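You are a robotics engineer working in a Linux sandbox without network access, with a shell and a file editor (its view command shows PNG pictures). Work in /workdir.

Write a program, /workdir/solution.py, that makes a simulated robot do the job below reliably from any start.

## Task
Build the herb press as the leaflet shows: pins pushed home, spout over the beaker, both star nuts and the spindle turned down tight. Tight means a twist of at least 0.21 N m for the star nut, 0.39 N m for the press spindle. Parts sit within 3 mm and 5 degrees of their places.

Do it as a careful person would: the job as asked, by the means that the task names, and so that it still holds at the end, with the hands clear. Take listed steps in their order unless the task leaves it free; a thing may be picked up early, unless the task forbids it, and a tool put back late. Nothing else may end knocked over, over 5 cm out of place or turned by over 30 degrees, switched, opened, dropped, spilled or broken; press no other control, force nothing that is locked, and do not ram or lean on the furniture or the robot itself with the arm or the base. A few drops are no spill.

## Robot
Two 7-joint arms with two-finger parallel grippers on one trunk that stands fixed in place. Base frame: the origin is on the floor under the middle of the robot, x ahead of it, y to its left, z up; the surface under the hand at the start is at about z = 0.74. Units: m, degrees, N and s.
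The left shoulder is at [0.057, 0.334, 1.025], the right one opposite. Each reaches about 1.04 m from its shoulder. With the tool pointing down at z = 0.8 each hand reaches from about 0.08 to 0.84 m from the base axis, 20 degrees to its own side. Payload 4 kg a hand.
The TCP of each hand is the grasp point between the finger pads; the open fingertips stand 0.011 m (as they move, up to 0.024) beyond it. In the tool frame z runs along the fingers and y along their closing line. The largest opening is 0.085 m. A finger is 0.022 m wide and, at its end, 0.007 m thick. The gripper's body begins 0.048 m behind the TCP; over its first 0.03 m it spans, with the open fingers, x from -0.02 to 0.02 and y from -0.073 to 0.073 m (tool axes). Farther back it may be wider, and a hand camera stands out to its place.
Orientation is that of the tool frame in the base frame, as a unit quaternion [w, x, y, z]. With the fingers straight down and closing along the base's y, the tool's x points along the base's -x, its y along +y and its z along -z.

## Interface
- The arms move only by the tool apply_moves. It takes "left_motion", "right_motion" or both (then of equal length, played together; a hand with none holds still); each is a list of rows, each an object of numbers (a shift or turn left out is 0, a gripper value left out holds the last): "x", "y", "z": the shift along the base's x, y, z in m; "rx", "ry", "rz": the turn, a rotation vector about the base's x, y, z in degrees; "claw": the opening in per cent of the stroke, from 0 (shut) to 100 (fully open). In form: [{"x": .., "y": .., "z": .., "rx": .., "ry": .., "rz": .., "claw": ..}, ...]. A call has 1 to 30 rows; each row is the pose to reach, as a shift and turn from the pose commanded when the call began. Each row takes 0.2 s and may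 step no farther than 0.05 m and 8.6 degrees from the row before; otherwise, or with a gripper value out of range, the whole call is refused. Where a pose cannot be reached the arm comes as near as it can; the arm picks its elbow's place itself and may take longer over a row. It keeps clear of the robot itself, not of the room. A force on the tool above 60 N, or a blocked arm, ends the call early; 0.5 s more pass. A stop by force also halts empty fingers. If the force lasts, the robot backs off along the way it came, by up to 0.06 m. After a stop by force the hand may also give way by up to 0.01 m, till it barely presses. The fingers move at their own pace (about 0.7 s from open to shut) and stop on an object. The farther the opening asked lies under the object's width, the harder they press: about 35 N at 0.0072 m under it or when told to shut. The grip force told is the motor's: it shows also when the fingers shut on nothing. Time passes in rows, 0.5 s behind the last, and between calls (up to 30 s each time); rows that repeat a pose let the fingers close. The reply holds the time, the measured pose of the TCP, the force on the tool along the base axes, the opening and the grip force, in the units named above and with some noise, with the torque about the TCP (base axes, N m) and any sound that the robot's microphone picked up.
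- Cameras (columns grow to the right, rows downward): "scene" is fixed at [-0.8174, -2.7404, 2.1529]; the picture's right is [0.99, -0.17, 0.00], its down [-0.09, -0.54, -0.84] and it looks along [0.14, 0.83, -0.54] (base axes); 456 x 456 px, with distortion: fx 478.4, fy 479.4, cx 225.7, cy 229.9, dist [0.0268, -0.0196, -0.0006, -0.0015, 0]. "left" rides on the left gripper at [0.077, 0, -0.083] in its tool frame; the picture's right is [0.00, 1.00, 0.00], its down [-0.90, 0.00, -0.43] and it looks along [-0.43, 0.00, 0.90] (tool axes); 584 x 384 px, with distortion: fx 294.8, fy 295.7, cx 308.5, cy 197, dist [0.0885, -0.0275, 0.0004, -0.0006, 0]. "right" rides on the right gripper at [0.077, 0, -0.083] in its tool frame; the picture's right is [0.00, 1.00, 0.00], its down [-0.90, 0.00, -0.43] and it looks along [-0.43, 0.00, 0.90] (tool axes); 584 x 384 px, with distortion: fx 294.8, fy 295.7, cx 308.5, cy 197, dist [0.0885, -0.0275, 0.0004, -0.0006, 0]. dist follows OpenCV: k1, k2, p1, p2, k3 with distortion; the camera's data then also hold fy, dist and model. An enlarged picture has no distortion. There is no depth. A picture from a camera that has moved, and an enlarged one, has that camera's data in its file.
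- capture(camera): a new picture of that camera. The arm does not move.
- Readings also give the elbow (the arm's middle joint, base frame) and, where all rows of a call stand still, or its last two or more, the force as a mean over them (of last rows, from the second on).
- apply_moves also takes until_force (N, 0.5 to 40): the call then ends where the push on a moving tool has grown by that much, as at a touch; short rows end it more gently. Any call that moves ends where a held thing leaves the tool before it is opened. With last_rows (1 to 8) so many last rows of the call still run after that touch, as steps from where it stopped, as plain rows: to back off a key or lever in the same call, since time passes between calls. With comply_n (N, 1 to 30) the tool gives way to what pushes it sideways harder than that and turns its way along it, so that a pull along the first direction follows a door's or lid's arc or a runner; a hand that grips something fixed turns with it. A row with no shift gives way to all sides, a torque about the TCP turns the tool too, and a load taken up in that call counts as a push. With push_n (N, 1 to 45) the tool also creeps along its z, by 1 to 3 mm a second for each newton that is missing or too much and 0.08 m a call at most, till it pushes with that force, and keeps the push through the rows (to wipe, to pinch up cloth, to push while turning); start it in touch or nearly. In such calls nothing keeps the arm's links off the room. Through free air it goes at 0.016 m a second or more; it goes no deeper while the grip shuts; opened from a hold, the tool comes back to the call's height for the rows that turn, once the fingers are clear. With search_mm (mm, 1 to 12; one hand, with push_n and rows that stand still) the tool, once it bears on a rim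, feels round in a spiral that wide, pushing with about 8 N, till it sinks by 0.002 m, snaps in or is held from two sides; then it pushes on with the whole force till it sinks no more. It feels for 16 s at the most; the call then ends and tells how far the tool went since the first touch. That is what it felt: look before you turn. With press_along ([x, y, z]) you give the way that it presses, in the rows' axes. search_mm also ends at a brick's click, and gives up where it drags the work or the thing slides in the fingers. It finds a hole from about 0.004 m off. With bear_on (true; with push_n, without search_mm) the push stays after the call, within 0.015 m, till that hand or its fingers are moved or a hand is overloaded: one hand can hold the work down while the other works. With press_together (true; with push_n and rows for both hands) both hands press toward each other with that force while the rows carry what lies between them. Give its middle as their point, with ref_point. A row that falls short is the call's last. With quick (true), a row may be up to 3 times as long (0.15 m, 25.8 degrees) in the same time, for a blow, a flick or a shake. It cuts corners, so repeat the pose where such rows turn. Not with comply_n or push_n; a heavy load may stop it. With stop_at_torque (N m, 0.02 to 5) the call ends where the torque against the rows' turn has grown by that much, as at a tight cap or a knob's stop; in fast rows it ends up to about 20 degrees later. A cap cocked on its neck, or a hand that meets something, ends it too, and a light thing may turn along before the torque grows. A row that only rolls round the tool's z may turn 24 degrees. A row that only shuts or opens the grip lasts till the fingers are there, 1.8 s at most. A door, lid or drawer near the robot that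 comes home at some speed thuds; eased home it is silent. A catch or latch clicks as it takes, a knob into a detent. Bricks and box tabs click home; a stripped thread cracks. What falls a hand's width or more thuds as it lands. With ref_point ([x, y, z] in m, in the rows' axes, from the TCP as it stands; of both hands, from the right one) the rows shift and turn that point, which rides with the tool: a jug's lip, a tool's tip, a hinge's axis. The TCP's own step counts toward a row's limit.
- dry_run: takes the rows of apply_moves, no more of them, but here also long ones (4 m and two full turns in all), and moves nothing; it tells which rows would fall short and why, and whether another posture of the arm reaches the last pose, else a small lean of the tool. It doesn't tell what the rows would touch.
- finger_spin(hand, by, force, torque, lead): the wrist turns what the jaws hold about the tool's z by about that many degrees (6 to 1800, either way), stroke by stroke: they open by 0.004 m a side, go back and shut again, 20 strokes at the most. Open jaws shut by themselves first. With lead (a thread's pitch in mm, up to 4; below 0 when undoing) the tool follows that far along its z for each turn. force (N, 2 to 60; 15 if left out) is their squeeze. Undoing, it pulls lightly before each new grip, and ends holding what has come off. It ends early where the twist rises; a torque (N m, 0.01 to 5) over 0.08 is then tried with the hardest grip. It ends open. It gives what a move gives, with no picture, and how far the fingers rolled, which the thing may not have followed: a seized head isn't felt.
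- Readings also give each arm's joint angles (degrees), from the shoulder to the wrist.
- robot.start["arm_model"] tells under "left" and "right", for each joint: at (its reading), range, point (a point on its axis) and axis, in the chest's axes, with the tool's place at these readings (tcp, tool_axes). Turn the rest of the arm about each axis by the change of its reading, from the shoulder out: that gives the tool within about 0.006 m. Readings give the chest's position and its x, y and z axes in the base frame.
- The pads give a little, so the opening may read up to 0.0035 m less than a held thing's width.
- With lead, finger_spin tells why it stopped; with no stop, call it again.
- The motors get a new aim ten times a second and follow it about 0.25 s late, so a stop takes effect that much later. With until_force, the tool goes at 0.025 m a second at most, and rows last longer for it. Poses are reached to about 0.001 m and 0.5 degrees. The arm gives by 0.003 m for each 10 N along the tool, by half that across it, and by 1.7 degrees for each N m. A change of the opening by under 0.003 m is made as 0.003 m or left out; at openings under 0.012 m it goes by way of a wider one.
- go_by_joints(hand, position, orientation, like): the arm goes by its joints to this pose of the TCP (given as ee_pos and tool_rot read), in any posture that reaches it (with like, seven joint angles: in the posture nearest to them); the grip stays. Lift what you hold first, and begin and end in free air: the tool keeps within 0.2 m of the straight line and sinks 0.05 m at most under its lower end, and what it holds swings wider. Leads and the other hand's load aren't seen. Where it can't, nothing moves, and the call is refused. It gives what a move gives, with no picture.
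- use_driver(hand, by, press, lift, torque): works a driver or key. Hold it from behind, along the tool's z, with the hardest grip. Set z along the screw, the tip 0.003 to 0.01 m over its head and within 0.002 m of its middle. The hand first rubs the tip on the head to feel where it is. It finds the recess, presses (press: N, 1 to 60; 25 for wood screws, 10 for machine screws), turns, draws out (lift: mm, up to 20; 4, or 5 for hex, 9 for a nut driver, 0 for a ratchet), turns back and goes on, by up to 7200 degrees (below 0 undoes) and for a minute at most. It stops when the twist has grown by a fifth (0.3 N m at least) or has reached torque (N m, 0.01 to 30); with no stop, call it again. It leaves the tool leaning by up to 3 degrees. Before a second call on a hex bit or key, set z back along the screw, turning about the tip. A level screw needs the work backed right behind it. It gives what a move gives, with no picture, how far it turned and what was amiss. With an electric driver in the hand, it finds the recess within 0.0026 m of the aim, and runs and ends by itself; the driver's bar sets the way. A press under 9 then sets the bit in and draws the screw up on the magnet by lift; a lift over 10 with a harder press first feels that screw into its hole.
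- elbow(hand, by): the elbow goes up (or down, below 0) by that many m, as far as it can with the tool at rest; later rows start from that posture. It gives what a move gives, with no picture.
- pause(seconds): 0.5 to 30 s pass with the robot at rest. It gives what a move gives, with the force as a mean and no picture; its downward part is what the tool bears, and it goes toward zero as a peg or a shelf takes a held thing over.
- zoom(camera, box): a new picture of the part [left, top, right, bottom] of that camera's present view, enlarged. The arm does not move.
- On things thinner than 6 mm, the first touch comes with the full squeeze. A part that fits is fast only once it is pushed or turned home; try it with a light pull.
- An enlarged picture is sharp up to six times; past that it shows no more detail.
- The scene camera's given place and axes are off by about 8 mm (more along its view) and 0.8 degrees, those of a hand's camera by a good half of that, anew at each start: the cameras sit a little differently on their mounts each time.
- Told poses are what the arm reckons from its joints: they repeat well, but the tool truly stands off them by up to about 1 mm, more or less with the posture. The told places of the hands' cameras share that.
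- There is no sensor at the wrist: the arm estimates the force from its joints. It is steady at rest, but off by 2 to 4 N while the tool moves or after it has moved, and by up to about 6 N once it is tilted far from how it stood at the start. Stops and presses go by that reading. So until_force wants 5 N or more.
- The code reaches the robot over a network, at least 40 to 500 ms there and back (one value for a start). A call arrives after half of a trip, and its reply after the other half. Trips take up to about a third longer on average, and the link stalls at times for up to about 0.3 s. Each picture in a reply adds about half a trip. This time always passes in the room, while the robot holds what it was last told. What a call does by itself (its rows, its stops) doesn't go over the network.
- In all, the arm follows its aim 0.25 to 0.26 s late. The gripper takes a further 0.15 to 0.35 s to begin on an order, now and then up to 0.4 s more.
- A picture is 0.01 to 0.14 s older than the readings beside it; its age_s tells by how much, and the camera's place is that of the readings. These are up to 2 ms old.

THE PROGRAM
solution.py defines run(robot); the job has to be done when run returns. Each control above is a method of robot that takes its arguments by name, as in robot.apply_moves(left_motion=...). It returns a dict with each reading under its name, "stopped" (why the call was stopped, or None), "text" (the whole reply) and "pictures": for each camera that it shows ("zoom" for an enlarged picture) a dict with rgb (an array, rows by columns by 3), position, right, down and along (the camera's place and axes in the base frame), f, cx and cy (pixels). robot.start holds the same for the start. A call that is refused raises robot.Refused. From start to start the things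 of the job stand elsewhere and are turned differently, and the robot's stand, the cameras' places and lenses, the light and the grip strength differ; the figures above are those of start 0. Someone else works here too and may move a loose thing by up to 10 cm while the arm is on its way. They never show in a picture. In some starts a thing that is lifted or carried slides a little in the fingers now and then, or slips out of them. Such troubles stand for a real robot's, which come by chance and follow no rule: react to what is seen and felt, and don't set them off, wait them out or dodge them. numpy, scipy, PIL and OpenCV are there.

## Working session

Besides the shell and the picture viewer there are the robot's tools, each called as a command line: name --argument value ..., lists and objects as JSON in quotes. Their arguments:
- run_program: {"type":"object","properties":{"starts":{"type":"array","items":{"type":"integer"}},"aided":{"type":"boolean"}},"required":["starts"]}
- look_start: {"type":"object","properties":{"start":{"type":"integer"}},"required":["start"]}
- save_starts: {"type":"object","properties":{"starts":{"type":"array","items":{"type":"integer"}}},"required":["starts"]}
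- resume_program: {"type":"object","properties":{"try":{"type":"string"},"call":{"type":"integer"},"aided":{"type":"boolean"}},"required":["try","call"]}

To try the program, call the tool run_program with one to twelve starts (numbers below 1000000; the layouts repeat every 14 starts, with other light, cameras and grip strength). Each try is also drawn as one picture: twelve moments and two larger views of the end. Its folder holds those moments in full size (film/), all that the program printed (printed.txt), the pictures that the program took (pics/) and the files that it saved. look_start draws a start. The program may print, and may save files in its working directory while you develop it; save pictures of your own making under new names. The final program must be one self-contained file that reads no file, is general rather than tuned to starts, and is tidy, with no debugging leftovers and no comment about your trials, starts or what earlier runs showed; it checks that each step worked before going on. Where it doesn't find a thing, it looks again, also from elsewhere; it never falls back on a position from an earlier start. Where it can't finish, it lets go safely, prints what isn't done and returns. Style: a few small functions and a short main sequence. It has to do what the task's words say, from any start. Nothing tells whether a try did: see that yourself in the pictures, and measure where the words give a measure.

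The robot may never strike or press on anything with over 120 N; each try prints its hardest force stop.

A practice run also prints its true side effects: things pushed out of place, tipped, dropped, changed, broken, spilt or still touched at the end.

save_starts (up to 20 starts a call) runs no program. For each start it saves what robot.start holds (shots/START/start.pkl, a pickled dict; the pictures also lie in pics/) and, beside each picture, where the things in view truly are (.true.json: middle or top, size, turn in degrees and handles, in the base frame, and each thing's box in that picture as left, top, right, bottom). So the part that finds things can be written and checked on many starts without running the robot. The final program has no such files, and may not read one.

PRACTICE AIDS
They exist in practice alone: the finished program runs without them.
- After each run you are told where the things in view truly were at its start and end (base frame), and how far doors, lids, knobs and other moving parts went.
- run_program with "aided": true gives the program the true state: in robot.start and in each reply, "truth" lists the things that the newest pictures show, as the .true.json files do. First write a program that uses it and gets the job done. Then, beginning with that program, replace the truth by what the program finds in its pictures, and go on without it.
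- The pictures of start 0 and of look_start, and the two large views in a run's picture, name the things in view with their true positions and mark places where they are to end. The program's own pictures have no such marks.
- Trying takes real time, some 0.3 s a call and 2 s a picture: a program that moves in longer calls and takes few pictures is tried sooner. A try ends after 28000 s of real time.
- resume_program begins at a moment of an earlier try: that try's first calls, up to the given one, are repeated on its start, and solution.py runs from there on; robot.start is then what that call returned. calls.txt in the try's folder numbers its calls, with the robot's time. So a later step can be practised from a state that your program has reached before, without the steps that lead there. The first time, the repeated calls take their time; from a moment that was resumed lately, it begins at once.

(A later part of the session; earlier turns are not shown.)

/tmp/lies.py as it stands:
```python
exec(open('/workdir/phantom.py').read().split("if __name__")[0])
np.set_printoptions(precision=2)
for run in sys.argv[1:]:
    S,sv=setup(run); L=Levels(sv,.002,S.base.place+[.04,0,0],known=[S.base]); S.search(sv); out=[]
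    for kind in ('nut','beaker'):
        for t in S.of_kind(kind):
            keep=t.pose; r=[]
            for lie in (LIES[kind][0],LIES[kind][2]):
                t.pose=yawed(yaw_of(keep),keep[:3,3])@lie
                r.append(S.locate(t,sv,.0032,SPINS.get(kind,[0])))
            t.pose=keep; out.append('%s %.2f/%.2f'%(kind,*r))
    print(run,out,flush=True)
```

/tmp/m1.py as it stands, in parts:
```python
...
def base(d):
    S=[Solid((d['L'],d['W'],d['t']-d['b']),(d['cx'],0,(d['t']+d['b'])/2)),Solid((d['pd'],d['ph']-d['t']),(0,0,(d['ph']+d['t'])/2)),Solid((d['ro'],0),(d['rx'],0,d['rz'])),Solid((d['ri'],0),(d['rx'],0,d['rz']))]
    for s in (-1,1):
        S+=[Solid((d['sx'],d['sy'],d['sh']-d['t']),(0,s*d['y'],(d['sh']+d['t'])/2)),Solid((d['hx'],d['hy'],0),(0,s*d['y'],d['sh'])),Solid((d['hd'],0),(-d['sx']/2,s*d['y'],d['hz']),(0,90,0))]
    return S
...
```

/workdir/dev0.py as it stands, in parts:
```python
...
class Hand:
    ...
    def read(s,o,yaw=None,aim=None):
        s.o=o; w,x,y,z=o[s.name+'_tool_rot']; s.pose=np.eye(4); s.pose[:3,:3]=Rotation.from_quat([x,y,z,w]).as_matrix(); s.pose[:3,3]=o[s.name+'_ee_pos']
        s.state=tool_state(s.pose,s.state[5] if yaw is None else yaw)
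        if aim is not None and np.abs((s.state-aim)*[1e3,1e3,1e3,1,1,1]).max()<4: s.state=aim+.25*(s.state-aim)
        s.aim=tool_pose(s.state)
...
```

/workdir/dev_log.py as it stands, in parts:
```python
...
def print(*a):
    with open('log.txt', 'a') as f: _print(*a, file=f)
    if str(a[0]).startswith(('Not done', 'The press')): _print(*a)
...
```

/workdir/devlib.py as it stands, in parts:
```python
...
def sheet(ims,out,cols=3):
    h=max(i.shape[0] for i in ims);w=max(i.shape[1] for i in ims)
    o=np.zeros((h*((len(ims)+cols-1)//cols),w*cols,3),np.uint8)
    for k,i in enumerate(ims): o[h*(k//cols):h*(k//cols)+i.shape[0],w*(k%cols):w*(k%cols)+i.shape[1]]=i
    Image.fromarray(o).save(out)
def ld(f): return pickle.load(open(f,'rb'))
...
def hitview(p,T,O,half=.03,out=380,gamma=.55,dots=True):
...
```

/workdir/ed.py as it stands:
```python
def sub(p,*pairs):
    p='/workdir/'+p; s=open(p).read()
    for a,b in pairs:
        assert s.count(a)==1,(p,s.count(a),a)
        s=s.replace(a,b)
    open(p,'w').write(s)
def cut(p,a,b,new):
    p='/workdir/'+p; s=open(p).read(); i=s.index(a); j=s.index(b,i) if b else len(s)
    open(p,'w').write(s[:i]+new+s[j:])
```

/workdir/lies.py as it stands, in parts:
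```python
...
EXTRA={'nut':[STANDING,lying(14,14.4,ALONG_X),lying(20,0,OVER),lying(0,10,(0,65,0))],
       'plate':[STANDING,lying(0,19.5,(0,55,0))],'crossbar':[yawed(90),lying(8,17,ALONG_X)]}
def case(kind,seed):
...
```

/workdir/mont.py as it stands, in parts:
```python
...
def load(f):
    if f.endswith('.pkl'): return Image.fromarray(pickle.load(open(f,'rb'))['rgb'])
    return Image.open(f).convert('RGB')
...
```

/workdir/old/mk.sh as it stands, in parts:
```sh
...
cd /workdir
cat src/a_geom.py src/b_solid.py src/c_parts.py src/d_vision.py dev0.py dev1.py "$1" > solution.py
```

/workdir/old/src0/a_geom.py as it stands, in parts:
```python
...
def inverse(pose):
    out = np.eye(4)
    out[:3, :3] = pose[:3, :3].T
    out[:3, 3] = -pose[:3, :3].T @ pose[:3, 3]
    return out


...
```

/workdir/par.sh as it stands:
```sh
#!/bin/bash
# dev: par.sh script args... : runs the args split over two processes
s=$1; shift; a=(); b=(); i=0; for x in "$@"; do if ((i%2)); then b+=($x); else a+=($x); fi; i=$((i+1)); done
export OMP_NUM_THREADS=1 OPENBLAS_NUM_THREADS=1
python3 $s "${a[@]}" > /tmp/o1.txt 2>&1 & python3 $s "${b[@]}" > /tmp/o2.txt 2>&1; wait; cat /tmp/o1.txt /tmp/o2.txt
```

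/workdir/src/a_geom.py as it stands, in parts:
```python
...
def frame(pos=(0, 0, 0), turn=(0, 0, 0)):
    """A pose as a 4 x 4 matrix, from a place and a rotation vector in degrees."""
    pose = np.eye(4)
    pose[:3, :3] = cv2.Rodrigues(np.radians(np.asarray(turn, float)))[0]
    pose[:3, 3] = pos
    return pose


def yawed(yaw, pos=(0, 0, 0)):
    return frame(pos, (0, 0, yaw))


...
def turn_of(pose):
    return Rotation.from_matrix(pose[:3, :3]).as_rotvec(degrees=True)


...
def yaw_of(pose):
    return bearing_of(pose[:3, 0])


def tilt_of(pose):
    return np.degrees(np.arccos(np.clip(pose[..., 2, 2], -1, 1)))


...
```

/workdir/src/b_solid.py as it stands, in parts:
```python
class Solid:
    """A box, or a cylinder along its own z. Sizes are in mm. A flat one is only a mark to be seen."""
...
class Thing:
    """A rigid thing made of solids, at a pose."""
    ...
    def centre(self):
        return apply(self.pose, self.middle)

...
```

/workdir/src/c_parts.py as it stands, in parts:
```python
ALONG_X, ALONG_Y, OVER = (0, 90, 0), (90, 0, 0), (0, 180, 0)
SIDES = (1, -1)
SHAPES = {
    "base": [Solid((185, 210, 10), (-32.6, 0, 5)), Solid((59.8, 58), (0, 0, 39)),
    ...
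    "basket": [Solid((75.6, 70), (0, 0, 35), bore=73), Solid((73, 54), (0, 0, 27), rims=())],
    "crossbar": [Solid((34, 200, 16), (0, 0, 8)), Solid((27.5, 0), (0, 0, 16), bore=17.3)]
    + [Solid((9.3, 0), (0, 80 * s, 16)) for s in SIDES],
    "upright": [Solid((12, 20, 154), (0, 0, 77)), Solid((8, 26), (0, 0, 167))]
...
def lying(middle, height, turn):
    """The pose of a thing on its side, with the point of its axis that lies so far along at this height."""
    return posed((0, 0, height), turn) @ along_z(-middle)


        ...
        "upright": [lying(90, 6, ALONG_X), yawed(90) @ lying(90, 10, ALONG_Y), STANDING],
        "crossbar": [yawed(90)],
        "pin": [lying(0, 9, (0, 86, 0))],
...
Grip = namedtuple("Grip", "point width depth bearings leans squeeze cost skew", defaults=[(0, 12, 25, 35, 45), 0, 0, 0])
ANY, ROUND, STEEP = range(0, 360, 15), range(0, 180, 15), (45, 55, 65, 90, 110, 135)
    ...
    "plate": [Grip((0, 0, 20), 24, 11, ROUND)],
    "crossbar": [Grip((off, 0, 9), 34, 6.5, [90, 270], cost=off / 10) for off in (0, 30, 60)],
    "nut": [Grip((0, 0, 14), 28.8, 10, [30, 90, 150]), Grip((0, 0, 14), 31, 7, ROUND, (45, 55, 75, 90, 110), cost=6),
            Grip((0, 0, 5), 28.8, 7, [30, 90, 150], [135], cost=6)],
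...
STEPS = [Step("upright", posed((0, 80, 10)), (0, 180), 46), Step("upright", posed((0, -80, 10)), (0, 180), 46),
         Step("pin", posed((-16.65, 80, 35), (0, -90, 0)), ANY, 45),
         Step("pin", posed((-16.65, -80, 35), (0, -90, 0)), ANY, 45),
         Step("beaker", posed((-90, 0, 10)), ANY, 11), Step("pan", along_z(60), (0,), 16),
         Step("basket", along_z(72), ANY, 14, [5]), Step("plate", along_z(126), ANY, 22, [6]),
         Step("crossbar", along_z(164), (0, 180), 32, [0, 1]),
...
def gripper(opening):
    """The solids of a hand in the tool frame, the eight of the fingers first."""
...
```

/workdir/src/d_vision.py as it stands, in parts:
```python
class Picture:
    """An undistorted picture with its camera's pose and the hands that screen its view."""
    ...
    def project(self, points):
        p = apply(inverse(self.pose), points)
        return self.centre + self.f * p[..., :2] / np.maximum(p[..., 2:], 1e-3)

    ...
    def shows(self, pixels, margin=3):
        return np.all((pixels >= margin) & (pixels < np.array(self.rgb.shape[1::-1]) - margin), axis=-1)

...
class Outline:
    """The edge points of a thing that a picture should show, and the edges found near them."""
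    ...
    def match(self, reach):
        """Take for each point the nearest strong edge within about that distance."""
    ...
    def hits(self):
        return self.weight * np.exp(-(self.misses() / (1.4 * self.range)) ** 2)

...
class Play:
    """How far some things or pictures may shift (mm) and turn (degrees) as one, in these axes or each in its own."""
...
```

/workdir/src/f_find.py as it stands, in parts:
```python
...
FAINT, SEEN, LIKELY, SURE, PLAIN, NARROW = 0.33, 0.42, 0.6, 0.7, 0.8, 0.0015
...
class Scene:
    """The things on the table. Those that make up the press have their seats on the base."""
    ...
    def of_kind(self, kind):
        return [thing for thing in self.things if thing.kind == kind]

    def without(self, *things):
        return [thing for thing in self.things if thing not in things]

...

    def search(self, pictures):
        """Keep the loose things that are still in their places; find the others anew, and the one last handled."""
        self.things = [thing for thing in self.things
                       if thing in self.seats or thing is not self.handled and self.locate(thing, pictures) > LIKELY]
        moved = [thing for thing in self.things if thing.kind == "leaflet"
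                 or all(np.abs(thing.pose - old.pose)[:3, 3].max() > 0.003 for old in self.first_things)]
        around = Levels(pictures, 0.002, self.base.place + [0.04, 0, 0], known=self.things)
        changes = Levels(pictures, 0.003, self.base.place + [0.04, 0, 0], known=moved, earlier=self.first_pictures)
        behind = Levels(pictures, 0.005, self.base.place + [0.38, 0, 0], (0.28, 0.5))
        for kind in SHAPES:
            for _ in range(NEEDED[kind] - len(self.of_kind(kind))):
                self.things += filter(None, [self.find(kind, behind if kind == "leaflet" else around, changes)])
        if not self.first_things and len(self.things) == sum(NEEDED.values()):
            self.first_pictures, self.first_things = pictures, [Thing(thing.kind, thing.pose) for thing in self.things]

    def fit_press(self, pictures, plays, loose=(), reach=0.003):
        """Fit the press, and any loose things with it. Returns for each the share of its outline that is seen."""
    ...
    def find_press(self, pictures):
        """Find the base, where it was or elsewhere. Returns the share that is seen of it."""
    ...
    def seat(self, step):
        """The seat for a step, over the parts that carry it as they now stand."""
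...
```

View /workdir/v/a.png

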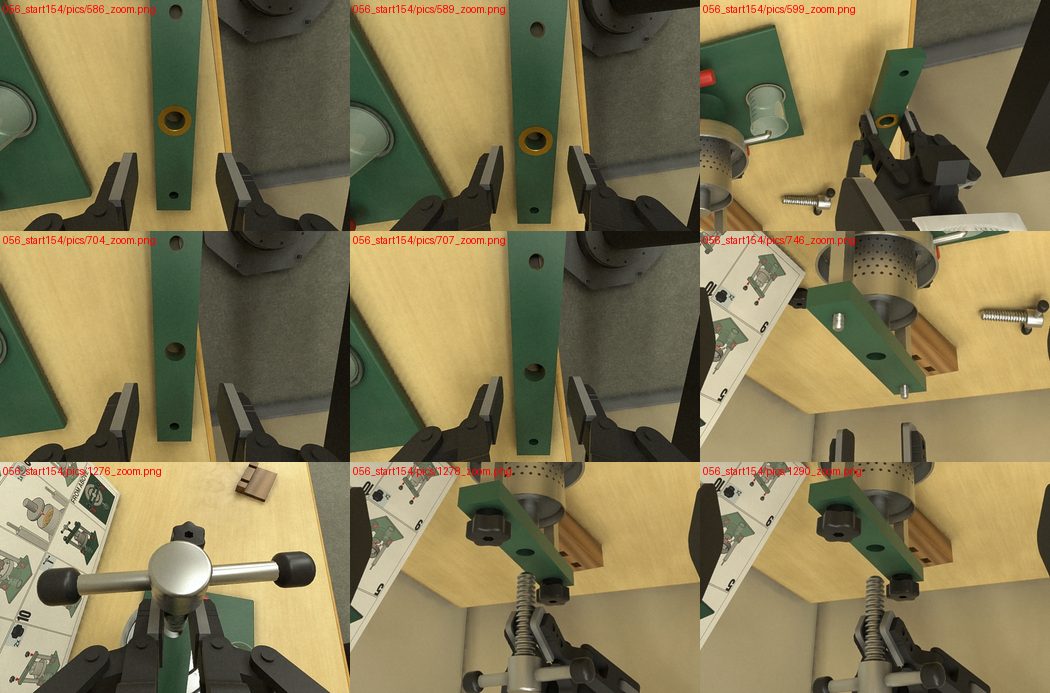

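```bash
cd /workdir; for d in runs/*; do n=$(ls $d/p[0-9]*.pkl 2>/dev/null | wc -l); [ $n -gt 0 ] && echo -n "$(basename $d):$n "; done; echo; ls t; cat dev_log.py; cat fall12.py; cat find12.py; cat runs/056_start154/pics/623_zoom.json
```

```text
021_start18:18 021_start25:18 023_start0:94 024_start0:169 024_start1:242 024_start3:176 024_start5:150 028_start30:16 028_start32:16 028_start34:16 028_start35:16 028_start36:16 028_start37:16 028_start38:16 028_start39:16 028_start40:16 028_start41:16 029_start42:153 029_start45:155 029_start52:167 029_start55:93 032_start3:187 032_start42:229 032_start45:251 032_start55:196 033_start0:111 033_start3:162 033_start5:136 033_start8:154 034_start57:185 034_start58:190 034_start60:180 034_start61:178 034_start62:196 034_start63:164 034_start64:203 034_start66:141 038_start70:211 038_start73:182 038_start77:168 038_start79:174 038_start80:203 038_start81:214 038_start82:245 038_start83:190 039_start1:315 039_start4:240 039_start6:102 039_start9:171 040_start12:334 040_start2:292 040_start5:294 040_start7:88 041_start100:206 041_start101:180 041_start102:190 041_start103:189 041_start104:170 041_start98:184 041_start99:181 045_start105:193 045_start106:215 045_start107:170 045_start108:192 045_start109:174 045_start110:188 045_start111:203 045_start116:216 050_start126:31 053_start133:188 053_start134:203 053_start135:231 053_start136:215 053_start137:180 053_start138:181 053_start139:208 054_start140:184 054_start141:170 054_start142:203 054_start143:35 054_start144:220 054_start145:242 054_start146:174 055_start147:166 055_start148:232 055_start149:185 055_start150:239 055_start151:181 055_start152:174 055_start153:193 
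1.py
10.py
11.py
12.py
13.py
2.py
20.py
21.py
3.py
30.py
31.py
32.py
33.py
4.py
5.py
6.py
7.py
8.py
9.py
bare.py
cfg.py
cfg2.py
drop.py
drop2.py
elb.py
probe.py
probe2.py
probe3.py
reach.py


# ---- development only: saves every picture and fit, logs calls
import pickle as _pickle, time as _time, traceback as _tb
np.set_printoptions(precision=2, suppress=True, linewidth=200)
_S = dict(n=0, t=0, calls=0, fits=0, truth=None, el=[9, -9])
_KIND={'steel upright':'upright','locking pin':'pin','small beaker':'beaker','juice pan':'pan','perforated basket':'basket','pressure plate':'plate','press crossbar':'crossbar','star nut':'nut','press spindle':'spindle','drilled rest':'rest','herb press base':'base','pin cradle':'cradle','leaflet':'leaflet'}
_print = print
def print(*a):
    with open('log.txt', 'a') as f: _print(*a, file=f)
    if str(a[0]).startswith(('Not done', 'The press')): _print(*a)
def _log(*a): print('[c%d t%d p%d]' % (_S['calls'], _S['t'], _S['n'] - 1), *a)
class _Robot:
    def __init__(s, r): s.r = r; s.start = r.start; s.Refused = r.Refused
    def __getattr__(s, n):
        def f(**k):
            _S['calls'] += 1
            try: o = getattr(s.r, n)(**k)
            except s.r.Refused as e: _log('REFUSED', n, str(e)[:150]); raise
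            _S['t'] = o.get('time', _S['t']); _S['last'] = o
            if n == 'apply_moves': _S['M'] = _S.get('M', [])[-20:] + [(o['left_moment'][2], o['right_moment'][2])]
            if n != 'zoom': _S['joints'] = [o.get(h + '_joint angles') for h in ('left', 'right')]
            opts = {a: b for a, b in k.items() if 'motion' not in a and a != 'press_along'}
            if o.get('stopped') and not ('until_force' in k and 'as much as was asked' in o['stopped']): _log('stop', opts, str(o['stopped'])[:20 if 'as much as was asked' in o['stopped'] else 250])
            elif 'search_mm' in k: _log('search', [l for l in o['text'].split('\n') if not l.startswith(('left_', 'right_', 'time', 'chest'))])
            for key in o:
                if 'sound' in key and o[key]: _log('SOUND', o[key])
            if 'back' in o['text'].split('time:')[0]: _log('TEXT', o['text'].split('time:')[0][:300])
            if 'left_elbow' in o:
                _S['el'] = [min(_S['el'][0], o['left_elbow'][1], -o['right_elbow'][1]), max(_S['el'][1], o['left_elbow'][1], -o['right_elbow'][1])]
                for h in ('left', 'right'):
                    j = o[h + '_joint angles']
                    if h + '_motion' in k and (abs(j[6]) > 173 or abs(j[4]) > 150 or not 5 < j[5] < 115 or j[3] > 143.5): _log('JOINTS', h, j)
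            return o
        return f
_look = Arm.look
def _saved_look(self, *a, **k):
    p = _look(self, *a, **k); o = _S['last']
    d = dict(o['pictures']['zoom']); d.update(tool=self.pose, mount=self.mount, hand=self.name, width=self.opening / 1000,
        screens=[(t.pose, round(t.solids[0].pose[1, 3] * 2000 - 7)) for t in p.screens], truth=o.get('truth'))
    p.number = _S['n']; _pickle.dump(d, open(f"p{_S['n']:03d}.pkl", 'wb')); _S['n'] += 1
    return p
Arm.look = _saved_look
_fit = fit
def fit(things, pictures, plays, others, *reach, **k):
    before = [(t.kind, t.pose) for t in things]; pb = [p.pose for p in pictures]
    out = _fit(things, pictures, plays, others, *reach, **k)
    if not _S.get('tracking'): _S['shares'] = dict(zip(things, out))
    if len(pictures) < 3 and (len(pictures) == 1 or len(things) > 1):
        ix = {m: ('t', things.index(m)) if m in things else ('p', pictures.index(m)) for pl in plays for m in pl.axes}
        _pickle.dump(dict(before=before, after=[(t.kind, t.pose) for t in things], others=[(t.kind, t.pose) for t in others], shares=out, reach=reach,
            plays=[(pl.spread, [(ix[m], ax) for m, ax in pl.axes.items()]) for pl in plays],
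            pics=[(p.number, b, p.pose) for p, b in zip(pictures, pb)]), open(f"f{pictures[0].number:03d}.pkl", 'wb'))
    return out
def _d(a, b): m = inverse(a) @ b; return np.r_[m[:3, 3] * 1000, turn_of(m)].round(1)
def _wrap(cls, name, after):
    old = getattr(cls, name)
    def new(self, *a, **k):
        pre = [x.pose for x in a if isinstance(x, Thing)]; t0 = _time.process_time()
        try: out = old(self, *a, **k)
        except Failed as e: _log('FAILED in', name, ':', e, {t.kind: round(float(s), 2) for t, s in _S.get('shares', {}).items()} if name in ('observe', 'confirm') else ''); raise
        after(self, out, pre, _time.process_time() - t0, *a); return out
    setattr(cls, name, new)
_wrap(Job, 'confirm', lambda j, o, pre, dt, arm, part: _log(' confirm %.2f' % _S['shares'][part], _d(pre[0], part.pose), 'w%.1f' % arm.opening))
_wrap(Job, 'observe', lambda j, o, pre, dt, arm, part, *a: _log(' observe %.2f base %.2f' % (_S['shares'].get(part, 0), _S['shares'].get(j.scene.base, 0)), _d(pre[0], part.pose), 'base', j.scene.base.place[:2] * 1000, round(yaw_of(j.scene.base.pose), 2)))
_wrap(Job, 'plan', lambda j, o, pre, dt, step: _log('PLAN', step.kind, o.arm.name, 'w', o.grip.width, o.part.place[:2] * 1000, o.arm.state_for(o.part.pose @ o.grasp)[3:].round(), o.arm.state_for(o.target @ o.grasp)[3:].round(), 'cost %.1f cpu %.1f' % (o.cost, dt)))
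_wrap(Job, 'insert', lambda j, o, pre, dt, arm, step, target: _log(' insert', o, _d(target, arm.load.pose), 'F', arm.force))
_wrap(Job, 'mount', lambda j, o, pre, dt, step: _log('SEATED', step.kind, _d(j.scene.base.pose @ step.seat, j.scene.built[-1].pose), 'cpu %.0f' % dt))
_wrap(Job, 'calibrate', lambda j, o, pre, dt, *a: _log('mounts', [np.r_[a.mount[:3, 3] * 1000, turn_of(a.mount)] for a in j.arms], _S['shares'].values()))
_wrap(Scene, 'search', lambda s, o, pre, dt, *a: _log('found %.0fs' % dt, ' '.join('%s(%d,%d)' % (t.kind, *(t.place[:2] * 1000)) for t in s.things if t not in s.built)))
_wrap(Turning, 'wring', lambda t, o, pre, dt: _log(' wring', o, t.part.kind, ' '.join('%.2f' % m[t.arm.side < 0] for m in _S['M'][-8:]), 'w %.1f' % t.arm.opening))
_wrap(Turning, 'stroke', lambda t, o, pre, dt, floor: o and _log('TIGHT', t.part.kind, t.arm.name, 'lean', t.lean, 'over floor %.1f' % ((t.part.place[2] - floor) * 1000)))
_wrap(Job, 'relocate', lambda j, o, pre, dt, plan: _log('RELOCATED', plan.part.kind, plan.arm.origin[:2, 3] * 1000, '->', plan.part.place[:2] * 1000, 'cost %.1f' % plan.cost))
_go = Arm.go
def _logged_go(self, *a, **k):
    load = self.load
    try: return _go(self, *a, **k)
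    except Failed as e:
        if load and not self.load: _log('SLIP', load.kind, 'at', (load.place * 1000).round(), 'from', (self.origin[:3, 3] * 1000).round(), 'w %.1f' % self.opening, 't since lift %.0f' % (_S['t'] - _S.get('lift', 0)))
        raise
Arm.go = _logged_go
_wrap(Arm, 'hold', lambda a, o, pre, dt, *r: _S.update(lift=_S['t']))
_track = Scene.track
def track(s, part, hand, *pictures):
    before = part.pose; tool = hand.pose; _S['tracking'] = 1; _track(s, part, hand, *pictures); out = part.pose is not before; _S['tracking'] = 0
    _pickle.dump(dict(kind=part.kind, before=before, after=part.pose, tool=tool, others=[(t.kind, t.pose) for t in s.without(part)], pics=[p.number for p in pictures]), open(f"t{pictures[0].number:03d}.pkl", 'wb'))
    if out: _log('SLID', part.kind, _d(inverse(tool) @ before @ inverse(before) @ tool, inverse(tool) @ part.pose @ inverse(before) @ tool), 't since lift %.0f' % (_S['t'] - _S.get('lift', 0)))
    return out
Scene.track = track
_settle = Arm.settle_elbow
def _settled(a, most=360):
    j = a.posture(a.pose)[0]; d = np.abs(j - a.joints).max(); _S['set'] = _S.get('set', 0) + (16 < d < most)
    if d > 50: _log('POSTURE', 'skipped' if d >= most else 'reset', a.name, [f.name for f in _tb.extract_stack()[-7:-1] if f.name != 'new'], a.load and a.load.kind, a.pose[:3, 3], np.round(a.joints), j.round())
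    _settle(a, most)
Arm.settle_elbow = _settled
_run = run
def run(robot):
    try: _run(_Robot(robot))
    except Exception: _log(_tb.format_exc()[-900:]); _print('CRASH')
    _log('END elbows', _S['el'], 'settles', _S.get('set'), 'cpu %.0f' % _time.process_time())
"""dev: replay of the search after trouble in a run with 12 survey pictures. fall12.py RUN:lastpic:built"""
exec(open('/workdir/devlib.py').read())
import os
np.set_printoptions(precision=2)
def load(run,last,built):
    P=[pic(f'/workdir/runs/{run}/p{n:03d}.pkl') for n in range(last-11,last+1)]
    for n in range(last-12,0,-1):
        if os.path.exists(f:=f'/workdir/runs/{run}/t{n:03d}.pkl'): d=ld(f); L=[(d['kind'],d['after'])]+d['others']; break
        if os.path.exists(f:=f'/workdir/runs/{run}/f{n:03d}.pkl'): d=ld(f); L=d['after'][::-1]+d['others']; break
    S=Scene(); T=[Thing(k,p) for k,p in L]; S.base.pose=[t for t in T if t.kind=='base'][0].pose; S.handled=T[0]; S.things+=[t for t in T if t.kind!='base']
    for st in STEPS[:built]:
        t=min((t for t in S.of_kind(st.kind) if t is not S.handled),key=lambda t:np.linalg.norm(t.place-S.seat(st)[:3,3])); S.built.append(t); S.seats[t]=inverse(S.base.pose)@t.pose
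    S.find_press(P); S.first_pictures=[pic(f'/workdir/runs/{run}/p{n:03d}.pkl') for n in range(12)]
    for a,b in zip(S.first_pictures,P): a.pose=a.tool@b.d['mount']
    d=ld(sorted(glob.glob(f'/workdir/runs/{run}/f*.pkl'))[0]); S.first_things=[Thing(k,p) for k,p in d['before']+d['others']]; return S,P
def verbose():
    _rate=Scene.rate; _c=Scene.candidates
    def rate(s,thing,levels,h,tipped):
        c=thing.centre; m=_rate(s,thing,levels,h,tipped); print('   ',thing.kind,(c*1000).round(),'->',(thing.centre*1000).round(),'tilt %.0f az %.0f low %.1f gap %.1f share %.2f raw %.2f'%(tilt_of(thing.pose),bearing_of(thing.pose[:3,2]),(lowest(thing)-TABLE)*1000,thing.gap(s.things)*1000,m.share,fit([thing],levels.pictures,[Play([thing],[0]*6)],s.things,[0])[0]),flush=True); return m
    def cand(s,*a):
        for i,c in enumerate(_c(s,*a)): print('source',i,len(c[1]),c[2:],flush=True); yield c
    Scene.rate=rate; Scene.candidates=cand
if __name__=='__main__':
    for a in sys.argv[1:]:
        if a=='-v': verbose(); continue
        run,last,built=a.split(':'); S,P=load(run,int(last),int(built)); old=list(S.things); t0=time.time(); S.search(P)
        print(a,'%.0fs'%(time.time()-t0),[(t.kind,(t.centre*1000).round(),round(tilt_of(t.pose)),round(fit([t],P,[Play([t],[0]*6)],S.without(t),[0])[0],2)) for t in S.things if t not in old],NEEDED-Counter(t.kind for t in S.things))
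        sheet([overlay(p,S.things) for p in P],'v/a.png',3)
"""dev: first search of a run again, compared with what the run found"""
exec(open('/workdir/devlib.py').read())
np.set_printoptions(precision=2)
for run in sys.argv[1:]:
    P=[pic(f'/workdir/runs/{run}/p{n:03d}.pkl') for n in range(12)]
    d=ld(sorted(glob.glob(f'/workdir/runs/{run}/f*.pkl'))[0]); old=[Thing(k,p) for k,p in d['before']+d['others']]
    M={}
    for n in range(20,60):
        e=ld(f'/workdir/runs/{run}/p{n:03d}.pkl'); M.setdefault(e['hand'],e['mount'])
    for p in P: p.pose=p.tool@M[p.d['hand']]
    S=Scene(); S.find_press(P); t0=time.time(); S.search(P); bad=[]
    for t in old:
        e=min([np.linalg.norm(t.centre-n.centre) for n in S.of_kind(t.kind)]+[9])*1000
        if e>(2 if t.kind!='leaflet' else 15): bad.append((t.kind,round(e,1)))
    print(run,'%.0fs'%(time.time()-t0),len(S.things),bad,'nuts',[(round(tilt_of(t.pose)),round(float(S.locate(t,P)),2)) for t in S.of_kind('nut')],flush=True)
{"position": [0.4156, 0.2208, 1.2074], "right": [-0.0006, -1.0, 0.0028], "down": [-1.0, 0.0006, 0.0102], "along": [-0.0102, -0.0028, -1.0], "f": 305.7, "cx": 303.2, "cy": 197.3, "age_s": 0.032}
```

```bash
cd /workdir && cat devlib.py | cut -c1-220; cat t/drop2.py; sed -n 570,612p runs/056_start154/calls.txt | tr '\n' ';'
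```

```text
import pickle,glob,sys,time,re
from PIL import Image
for f in sorted(glob.glob('/workdir/src/*.py')): exec(compile(open(f).read(),f,'exec'))
from types import SimpleNamespace as NS
np.set_printoptions(precision=4,suppress=True,linewidth=170)
def overlay(pic,things,scale=1,others=()):
    im=cv2.resize(pic.rgb,None,fx=scale,fy=scale,interpolation=cv2.INTER_CUBIC)
    for t in things:
        o=Outline(t,pic,[x for x in (*things,*others) if x is not t])
        for u,v in ((o.pixels()+.5)*scale-.5): cv2.circle(im,(int(round(u*16)),int(round(v*16))),10,(255,0,255),-1,cv2.LINE_AA,4)
    return im
def sheet(ims,out,cols=3):
    h=max(i.shape[0] for i in ims);w=max(i.shape[1] for i in ims)
    o=np.zeros((h*((len(ims)+cols-1)//cols),w*cols,3),np.uint8)
    for k,i in enumerate(ims): o[h*(k//cols):h*(k//cols)+i.shape[0],w*(k%cols):w*(k%cols)+i.shape[1]]=i
    Image.fromarray(o).save(out)
def ld(f): return pickle.load(open(f,'rb'))
def pic(f):
    d=ld(f); p=Picture(d,NS(pose=d['tool'],mount=d['mount'],name=d['hand']),[Thing('hand',P,gripper(w)) for P,w in d['screens']]); p.truth=d.get('truth'); p.d=d; return p
def pics(run): return [pic(f) for f in sorted(glob.glob(f'/workdir/runs/{run}/p[0-9]*.pkl'))]
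KIND={'steel upright':'upright','locking pin':'pin','small beaker':'beaker','juice pan':'pan','perforated basket':'basket','pressure plate':'plate','press crossbar':'crossbar','star nut':'nut','press spindle':'spindle','
def true_pose(t):
    k=KIND[t['name']]; x,y,z=t['centre']; P=yawed(t['yaw']+90,(x,y,TABLE))
    if k=='base': return P@frame((.0325,0,0))
    if k=='pan': return P@frame((.0165,0,0))
    if k=='upright': return P@frame((0,0,.008))
    if k=='pin': return P@frame((-.006,0,.0173),(0,-90,0))
    if k=='spindle' and t['tilt']>45: return P@frame((0,0,.0105),(0,-85,0))@frame((0,0,-.0445))
    return P
def truths(ts):
    out=[]
    for t in ts:
        k=KIND[t['name']]; P=true_pose(t)
        if not any(o.kind==k and np.linalg.norm(o.place-P[:3,3])<.02 for o in out): out.append(Thing(k,P))
    return out
def loadfit(run,n):
    f=ld(f'/workdir/runs/{run}/f{n:03d}.pkl'); P=[pic(f'/workdir/runs/{run}/p{k:03d}.pkl') for k,_,_ in f['pics']]
    return f,P
def showfit(run,n,scale=1):
    f,P=loadfit(run,n); T=[Thing(k,p) for k,p in f['after']]; O=[Thing(k,p) for k,p in f['others']]
    for p,(_,b,a) in zip(P,f['pics']): p.pose=a
    return [overlay(p,T,scale,O) for p in P]
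def refit(run,n,**kw):
    f,P=loadfit(run,n); T=[Thing(k,p) for k,p in f['before']]; O=[Thing(k,p) for k,p in f['others']]
    for p,(_,b,a) in zip(P,f['pics']): p.pose=b
    plays=[]
    for spread,members in f['plays']:
        pl=Play([],[0]*6); pl.spread=spread; pl.axes={(T if w=='t' else P)[i]:ax for (w,i),ax in members}; plays.append(pl)
    return T,P,plays,O,f
def shapefit(kind,make,x0,cases,rounds=4,prior=1.0,reach=.001,show=True):
    """cases: list of (T,P,plays,O); joint Gauss-Newton over the shape's parameters and all plays"""
    x=np.array(x0,float)
    def put(x):
        S=make(*x)
        for T,*_ in cases:
            for t in T:
                if t.kind==kind: t.solids=S; t.body=[s for s in S if not s.mark]
    for r in range(rounds):
        put(x); N=np.eye(len(x))/prior**2; b=(np.array(x0)-x)/prior**2; sh=[]
        for T,P,plays,O in cases:
            s=fit(T,P,plays,O,[reach]*len(T)) ; A=[];R=[];W=[]
            for t in T:
                if t.kind==kind: sh.append(s[T.index(t)])
                for p in P:
                    oth=[o for o in (*T,*O) if o is not t]; o=Outline(t,p,oth)
                    if not len(o.points): continue
                    o.match(0); J=np.zeros((len(o.points),len(x)))
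                    if t.kind==kind:
                        for k in range(len(x)):
                            o2=Outline(Thing(kind,t.pose,make(*(x+1e-3*np.eye(len(x))[k]))),p,oth)
                            if len(o2.points)==len(o.points): J[:,k]=((o2.pixels()-o.pixels())*o.normals).sum(1)/1e-3
                    places=apply(t.pose,o.points); local=apply(inverse(p.pose),places)
                    pull=np.c_[o.normals,-(o.normals*local[:,:2]).sum(1)/local[:,2]]; pull=(pull*p.f/local[:,2:])@p.pose[:3,:3].T
                    A.append(np.hstack([J]+[q.lever(t,places,pull)-q.lever(p,places,pull) for q in plays])); R.append(o.misses()); W.append(o.weight/(1+(o.misses()/1.5)**2)**2/2.25)
            A,R,W=np.vstack(A),np.hstack(R),np.hstack(W); H=(A.T*W)@A; g=(A.T*W)@R; n=len(x); C=inverse(H[n:,n:]+np.eye(len(H)-n))
            N+=H[:n,:n]-H[:n,n:]@C@H[n:,:n]; b+=g[:n]-H[:n,n:]@C@g[n:]
        x=x+np.linalg.solve(N,b)
        if show: print(x.round(2),np.round(sh,2))
    put(x); return x
def hitview(p,T,O,half=.03,out=380,gamma=.55,dots=True):
    u,v=p.project(T.centre); h=half*p.scale(T.centre); M=np.array([[out/2/h,0,out/2-u*out/2/h],[0,out/2/h,out/2-v*out/2/h]])
    im=np.uint8(255*(cv2.warpAffine(p.rgb,M,(out,out),flags=cv2.INTER_CUBIC)/255.)**gamma); o=Outline(T,p,O)
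    if len(o.points) and dots:
        o.match(0)
        for (u,v),h in zip(o.pixels()@M[:,:2].T+M[:,2],o.hits()): cv2.circle(im,(int(u*16),int(v*16)),24,(int(255*(1-h)),int(255*h),0),-1,cv2.LINE_AA,4)
        cv2.putText(im,'%.2f n%d'%(o.hits().mean(),len(o.points)),(4,16),0,.5,(0,0,255),1)
    return im

# ---- dev: every part falls once, somewhere on its way; the threads are not turned
import random as _random
_rng = _random.Random(); _done = set()
_hold = Arm.hold
def _hold2(arm, part, squeeze):
    _hold(arm, part, squeeze); key = len(_S['job'].scene.built)
    _S['drop'] = 0 if key in _done or part.kind not in DROP_KINDS else _rng.choice((1, 2, 3, 3, 3, 4))
    if _S['drop']: _done.add(key)
Arm.hold = _hold2
_go3 = Arm.go
def _go4(arm, *goals, **k):
    if arm.load and _S.get('drop') and 'push_n' not in k and k.get('opening') is None:
        _S['drop'] -= 1
        if not _S['drop']:
            _go3(arm, arm.state + _rng.uniform(0.2, 1) * (goals[0] - arm.state), **k)
            load, arm.load = arm.load, None
            _log('DROP', load.kind, 'at', (load.place * 1000).round(), 'tilt %.0f' % tilt_of(load.pose), 'from', (arm.origin[:3, 3] * 1000).round())
            _go3(arm, *[arm.state] * 6, opening=arm.opening + 5); _go3(arm, *[arm.state] * 3, opening=0)
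            if arm.opening > 3: _go3(arm, *[arm.state] * 6, opening=85)
            raise Failed('dropped')
    return _go3(arm, *goals, **k)
Arm.go = _go4
_init = Job.__init__
def _init2(job, robot): _init(job, robot); _S['job'] = job; _S['seen'] = []
Job.__init__ = _init2
_look2 = Arm.look
def _look3(arm, *a, **k):
    p = _look2(arm, *a, **k); _S['seen'] = _S['seen'][-7:] + [_S['last'].get('truth') or []]; return p
Arm.look = _look3
_search = Scene.search
def _search2(scene, pictures):
    _search(scene, pictures)
    if scene.handled:
        kind = scene.handled.kind
        _log('TRUE', kind, sorted({(*(int(c * 1000) for c in t['centre']), round(t.get('tilt', 0))) for ts in _S['seen'] for t in ts if _KIND[t['name']] == kind}),
             'MINE', [(*(int(c * 1000) for c in t.centre), round(tilt_of(t.pose))) for t in scene.of_kind(kind)])
Scene.search = _search2
def tighten(job, step): pass
570 918.7 s go_by_joints;571 920.8 s apply_moves;572 922.0 s pause;573 922.2 s zoom;574 923.7 s apply_moves;575 925.0 s apply_moves;576 927.6 s go_by_joints;577 929.0 s apply_moves;578 930.2 s pause;579 930.4 s zoom;580 931.8 s apply_moves;581 933.1 s apply_moves;582 934.5 s apply_moves;583 935.8 s apply_moves;584 937.0 s pause;585 937.2 s zoom;586 938.7 s apply_moves;587 940.0 s apply_moves;588 941.7 s apply_moves;589 943.8 s go_by_joints;590 945.1 s apply_moves;591 946.3 s pause;592 946.5 s zoom;593 948.0 s apply_moves;594 949.4 s apply_moves;595 951.4 s go_by_joints;596 952.6 s pause;597 952.8 s zoom;598 954.4 s apply_moves;599 956.3 s go_by_joints;600 957.6 s apply_moves;601 958.9 s apply_moves;602 961.0 s go_by_joints;603 962.3 s pause;604 962.5 s zoom;605 964.4 s apply_moves;606 966.7 s go_by_joints;607 968.9 s apply_moves;608 970.1 s pause;609 970.3 s zoom;610 972.5 s apply_moves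;611 973.8 s apply_moves;612 976.5 s go_by_joints;
```

```bash
cd /workdir && python3 - <<'E'
from ed import *
sub('src/c_parts.py',
('''    "crossbar": [Solid((34, 200, 16), (0, 0, 8)), Solid((27.5, 0), (0, 0, 16), bore=17.3)]
    + [Solid((9.3, 0), (0, 80 * s, 16)) for s in SIDES],''',
'''    "crossbar": [Solid((34, 200, 16), (0, 0, 8)), Solid((27.5, 0), (0, 0, 16), bore=17.3), Solid((17.3, 0), (0, 0, 0))]
    + [Solid((9.3, 0), (0, 80 * s, z)) for s in SIDES for z in (0, 16)],'''),
('''        "crossbar": [yawed(90)],''','''        "crossbar": [yawed(90), lying(8, 100, ALONG_Y), lying(8, 17, ALONG_X)],'''),
('''    "crossbar": [Grip((off, 0, 9), 34, 6.5, [90, 270], cost=off / 10) for off in (0, 30, 60)],''',
'''    "crossbar": [Grip((off, 0, 9), 34, 6.5, [90, 270], cost=off / 10) for off in (0, 30, 60)]
    + [Grip((0, 0, 1), 34, 6.5, [90], (125, 135, 145), cost=6), Grip((0, 0, 8), 16, 7, ANY, [0], 0, 6, 90)],'''))
E
cat > c154.py <<'E'
"""dev: the survey after the slip in 056_start154, from pics/"""
exec(open('/workdir/devlib.py').read())
import json,os
def raw(n,run='056_start154'):
    j=json.load(open(f'/workdir/runs/{run}/pics/{n:03d}_zoom.json')); j['rgb']=np.array(Image.open(f'/workdir/runs/{run}/pics/{n:03d}_zoom.png').convert('RGB'))
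    pose=frame(j['position'],turn_of(np.c_[j['right'],j['down'],j['along']])); st=ld('/workdir/runs/055_start147/p000.pkl')['mount']; tool=pose@inverse(st)
    return Picture(j,NS(pose=tool,mount=st),[Thing('hand',tool,gripper(85)[:10])])
def data():
    if not os.path.exists('/workdir/c154.pkl'):
        N=sorted(int(f.split('/')[-1].split('_')[0]) for f in glob.glob('/workdir/runs/056_start154/pics/*zoom.png')); i=N.index(623)
        F=[raw(n) for n in N[:20]]; P=[raw(n) for n in N[i:i+12]]; S=Scene(); print(S.find_press(F[:12]))
        for k in (0,1):
            V=F[12+4*k:16+4*k]+F[6*k:6*k+6]
            for reach in (.012,.004,.002): s=S.fit_press(V,[Play(V,(5,5,5,.7,.7,.7))],reach=reach)[S.base]
            M=inverse(V[0].tool)@V[0].pose; print(s)
            for p in P[6*k:6*k+6]: p.pose=p.tool@M
        S.search(F[:12]); pickle.dump(([(dict(rgb=p.rgb,f=p.f,cx=p.centre[0],cy=p.centre[1]),p.tool,p.pose) for p in F[:12]+P],[(t.kind,t.pose) for t in S.things]),open('/workdir/c154.pkl','wb'))
    A,L=ld('/workdir/c154.pkl'); A=[Picture(j,NS(pose=t,mount=inverse(t)@p),[Thing('hand',t,gripper(85)[:10])]) for j,t,p in A]
    S=Scene(); S.base.pose=L[0][1]; S.things+=[Thing(k,p) for k,p in L[1:]]; S.first_pictures=A[:12]; S.first_things=[Thing(k,p) for k,p in L]
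    for st in STEPS[:8]:
        t=[t for t in S.of_kind(st.kind) if t not in S.seats][0]; t.pose=S.seat(st); S.built.append(t); S.seats[t]=inverse(S.base.pose)@t.pose
    S.handled=S.of_kind('crossbar')[0]; return S,A[12:]
if __name__=='__main__':
    S,P=data(); print(S.handled.centre); S.find_press(P); t0=time.time(); S.search(P); b=S.of_kind('crossbar')[0]; print(b.centre,tilt_of(b.pose),yaw_of(b.pose),time.time()-t0)
    pickle.dump(b.pose,open('/workdir/c154bar.pkl','wb'))
    sheet([hitview(p,b,S.without(b),.11,300) for p in P if p.shows(p.project(b.centre))],'v/a.png',4)
E
python3 c154.py
```

```text
0.5772051850853244
0.9048191740252304
0.8894203059067101
[0.3743 0.1338 0.748 ]
[0.3505 0.1358 0.748 ] 0.0 -10.128823660061334 7.425057411193848
```

View /workdir/v/a.png

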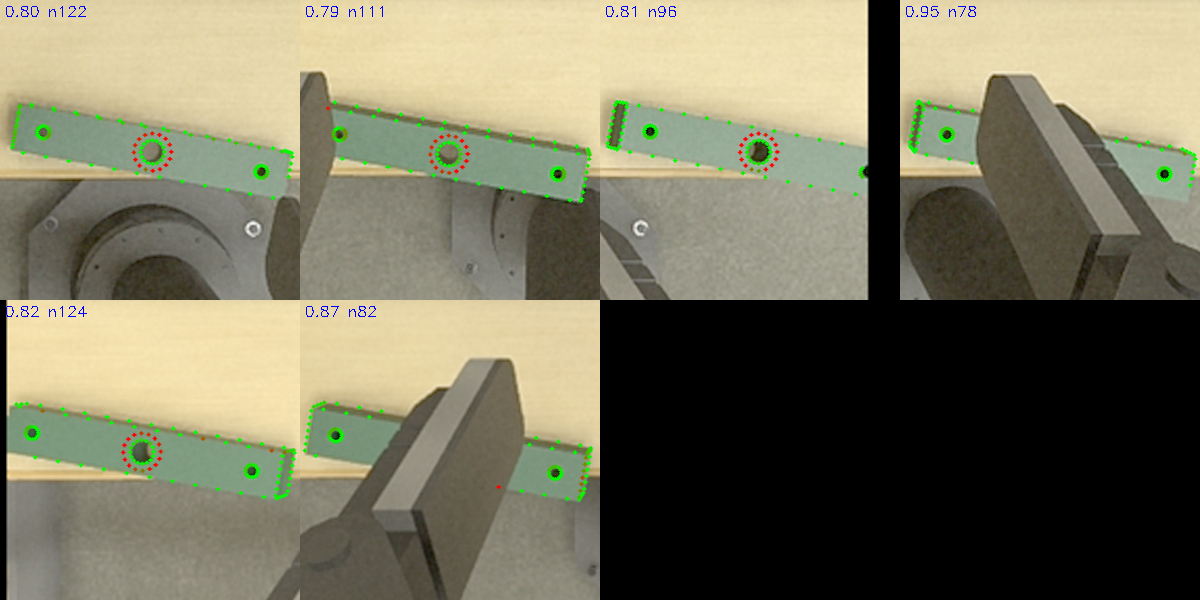

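```bash
cd /workdir && cat > bush.py <<'E'
exec(open('/workdir/c154.py').read().split("if __name__")[0])
def ring(S,bar,pose,P):
    H=[]
    for p in P:
        o=Outline(Thing('crossbar',pose),p,S.without(bar))
        if len(o.points): o.match(0); H+=list(o.hits()[np.abs(np.hypot(*o.points.T[:2])-.0137)<.001])
    return '%.2f/%d'%(np.mean(H) if H else -1,len(H))
for run in sys.argv[1:]:
    if run=='154':
        S,P=data(); b=S.handled; b.pose=ld('/workdir/c154bar.pkl'); print(run,ring(S,b,b.pose,P)); continue
    n=12 if run>'042' else 8
    P=[pic(f'/workdir/runs/{run}/p{k:03d}.pkl') for k in range(n)]
    d=ld(sorted(glob.glob(f'/workdir/runs/{run}/f[0-9]*.pkl'))[0]); M={}
    for k in range(20,60):
        e=ld(f'/workdir/runs/{run}/p{k:03d}.pkl'); M.setdefault(e['hand'],e['mount'])
    for p in P: p.pose=p.tool@M[p.d['hand']]
    S=Scene(); S.things=[Thing(k,p) for k,p in d['before']+d['others']]; b=S.of_kind('crossbar')[0]
    print(run[4:],ring(S,b,b.pose,P),'neg',ring(S,b,b.pose@frame((0,.042,0)),P),ring(S,b,b.pose@frame((0,-.042,0)),P),end=' | ',flush=True)
E
./par.sh bush.py 154 $(cd runs; ls -d 034* 038* 041* 045* 053* 054* 055* | grep -v start143)
```

```text
154 0.08/64
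start58 0.93/80 neg 0.06/78 0.05/72 | start61 0.98/64 neg 0.04/64 0.05/74 | start63 0.96/48 neg 0.06/47 0.06/55 | start66 0.95/108 neg 0.04/99 0.05/75 | start73 0.97/64 neg 0.05/64 0.06/80 | start79 0.99/16 neg 0.06/22 0.04/32 | start81 0.98/78 neg 0.05/80 0.05/69 | start83 0.93/48 neg 0.04/38 0.04/48 | start101 0.93/68 neg 0.05/64 0.05/80 | start103 0.96/64 neg 0.10/74 0.08/64 | start98 0.95/32 neg 0.05/34 0.05/32 | start105 0.93/106 neg 0.06/95 0.06/109 | start107 0.93/64 neg 0.05/74 0.04/64 | start109 0.95/104 neg 0.06/105 0.07/110 | start111 0.91/48 neg 0.06/48 0.05/40 | start133 0.96/115 neg 0.05/117 0.05/112 | start135 0.95/64 neg 0.09/76 0.05/64 | start137 0.95/104 neg 0.06/100 0.06/112 | start139 0.92/48 neg 0.06/48 0.03/32 | start141 0.95/80 neg 0.05/64 0.05/76 | start144 0.98/75 neg 0.05/64 0.07/84 | start146 0.93/123 neg 0.08/100 0.08/128 | start148 0.97/64 neg 0.05/77 0.07/67 | start150 0.94/143 neg 0.08/136 0.05/140 | start152 0.97/104 neg 0.07/93 0.07/112 | start57 0.94/38 neg 0.04/32 0.04/44 | start60 0.95/32 neg 0.05/32 0.08/48 | start62 0.97/55 neg 0.05/78 0.05/52 | start64 0.95/33 neg 0.07/46 0.06/48 | start70 0.93/27 neg 0.05/32 0.04/19 | start77 0.96/71 neg 0.05/64 0.05/71 | start80 0.89/110 neg 0.06/110 0.07/75 | start82 0.95/70 neg 0.05/80 0.05/59 | start100 0.98/80 neg 0.06/79 0.05/48 | start102 0.96/32 neg 0.06/43 0.04/32 | start104 0.98/68 neg 0.07/56 0.07/85 | start99 0.90/36 neg 0.03/32 0.03/39 | start106 0.86/71 neg 0.12/67 0.09/80 | start108 0.94/133 neg 0.05/130 0.04/144 | start110 0.94/96 neg 0.06/112 0.06/96 | start116 0.98/78 neg 0.06/86 0.04/64 | start134 0.98/64 neg 0.08/67 0.05/80 | start136 0.96/140 neg 0.07/124 0.07/144 | start138 0.97/105 neg 0.05/101 0.06/112 | start140 0.96/66 neg 0.07/64 0.07/92 | start142 0.94/112 neg 0.05/105 0.06/104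 | start145 0.96/112 neg 0.04/119 0.03/112 | start147 0.96/104 neg 0.05/88 0.05/106 | start149 0.97/64 neg 0.09/75 0.08/64 | start151 0.95/110 neg 0.06/112 0.06/108 | start153 0.93/48 neg 0.04/48 0.03/36 | 
```

```bash
cd /workdir && python3 - <<'E'
from ed import *
sub('src/f_find.py',
('''    def search(self, pictures):
''','''    def tell_faces(self, bar, pictures):
        """Settle which way up a crossbar lies: only its top shows the ring of the bush."""
        def evidence(pose):
            total = 0
            for outline in (Outline(Thing(bar.kind, pose), picture, self.without(bar)) for picture in pictures):
                if any(on_ring := np.abs(np.hypot(*outline.points.T[:2]) - BUSH.half[0]) < 0.001):
                    outline.match(0)
                    total += (outline.hits()[on_ring] - SEEN).sum()
            return total

        bar.pose = max(bar.pose, bar.pose @ lying(16, 0, OVER), key=evidence)

    def search(self, pictures):
'''),
('''        if not self.first_things and len(''','''        for bar in set(self.of_kind("crossbar")) - set(self.seats):
            self.tell_faces(bar, pictures)
        if not self.first_things and len('''))
sub('src/c_parts.py',
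('SHAPES = {','BUSH = Solid((27.5, 0), (0, 0, 16), bore=17.3)\nSHAPES = {'),
('Solid((34, 200, 16), (0, 0, 8)), Solid((27.5, 0), (0, 0, 16), bore=17.3),','Solid((34, 200, 16), (0, 0, 8)), BUSH,'))
sub('lies.py',("'crossbar':[yawed(90),","'crossbar':[lying(16,0,OVER),"))
E
python3 c154.py; timeout 500 ./par.sh lies.py crossbar:0:10 crossbar:10:10
```

```text
[0.3743 0.1338 0.748 ]
[0.3505 0.1358 0.748 ] 180.0 169.87117633993867 7.714881181716919
crossbar:0 L11 lie1 [405 239] az-49 gap20 FAILED there is no free way for the left hand [24] [] 13s
crossbar:1 L6 lie1 [470  79] az-162 gap14 ok [22] [] 14s
crossbar:2 L11 lie0 [491 289] az36 gap13 ok [24] [] 12s
crossbar:3 L11 lie0 [500 243] az155 gap4 ok [19] [] 12s
crossbar:4 L10 lie1 [519  40] az-21 gap17 ok [21] [] 10s
crossbar:5 L9 lie1 [375  83] az-159 gap5 ok [21] [] 13s
crossbar:6 L6 lie1 [520  86] az-54 gap19 ok [23] [] 16s
crossbar:7 L13 lie1 [829 135] az1 gap20 FAILED no hand can take the crossbar as it lies [] [] 10s
crossbar:8 L10 lie0 [ 518 -112] az48 gap20 ok [19] [] 10s
crossbar:9 L5 lie1 [427 190] az-102 gap20 ok [21] [] 14s
crossbar:10 L10 lie1 [491  44] az-175 gap20 ok [25] [] 13s
crossbar:11 L1 lie0 [419 339] az-118 gap20 ok [20] [] 14s
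crossbar:12 L8 lie0 [382 335] az168 gap20 ok [19] [] 12s
crossbar:13 L12 lie1 [437 178] az89 gap14 FAILED there is no free way for the left hand [24] [] 12s
crossbar:14 L2 lie1 [434  34] az-129 gap17 ok [21] [] 12s
crossbar:15 L13 lie1 [848 330] az164 gap20 FAILED no hand can take the crossbar as it lies [] [] 10s
crossbar:16 L7 lie1 [458  77] az-13 gap20 ok [33] [] 11s
crossbar:17 L10 lie1 [ 510 -104] az30 gap20 ok [21] [] 12s
crossbar:18 L12 lie0 [429 349] az-33 gap20 ok [19] [] 12s
crossbar:19 L8 lie0 [480 204] az17 gap20 ok [22] [] 11s
```

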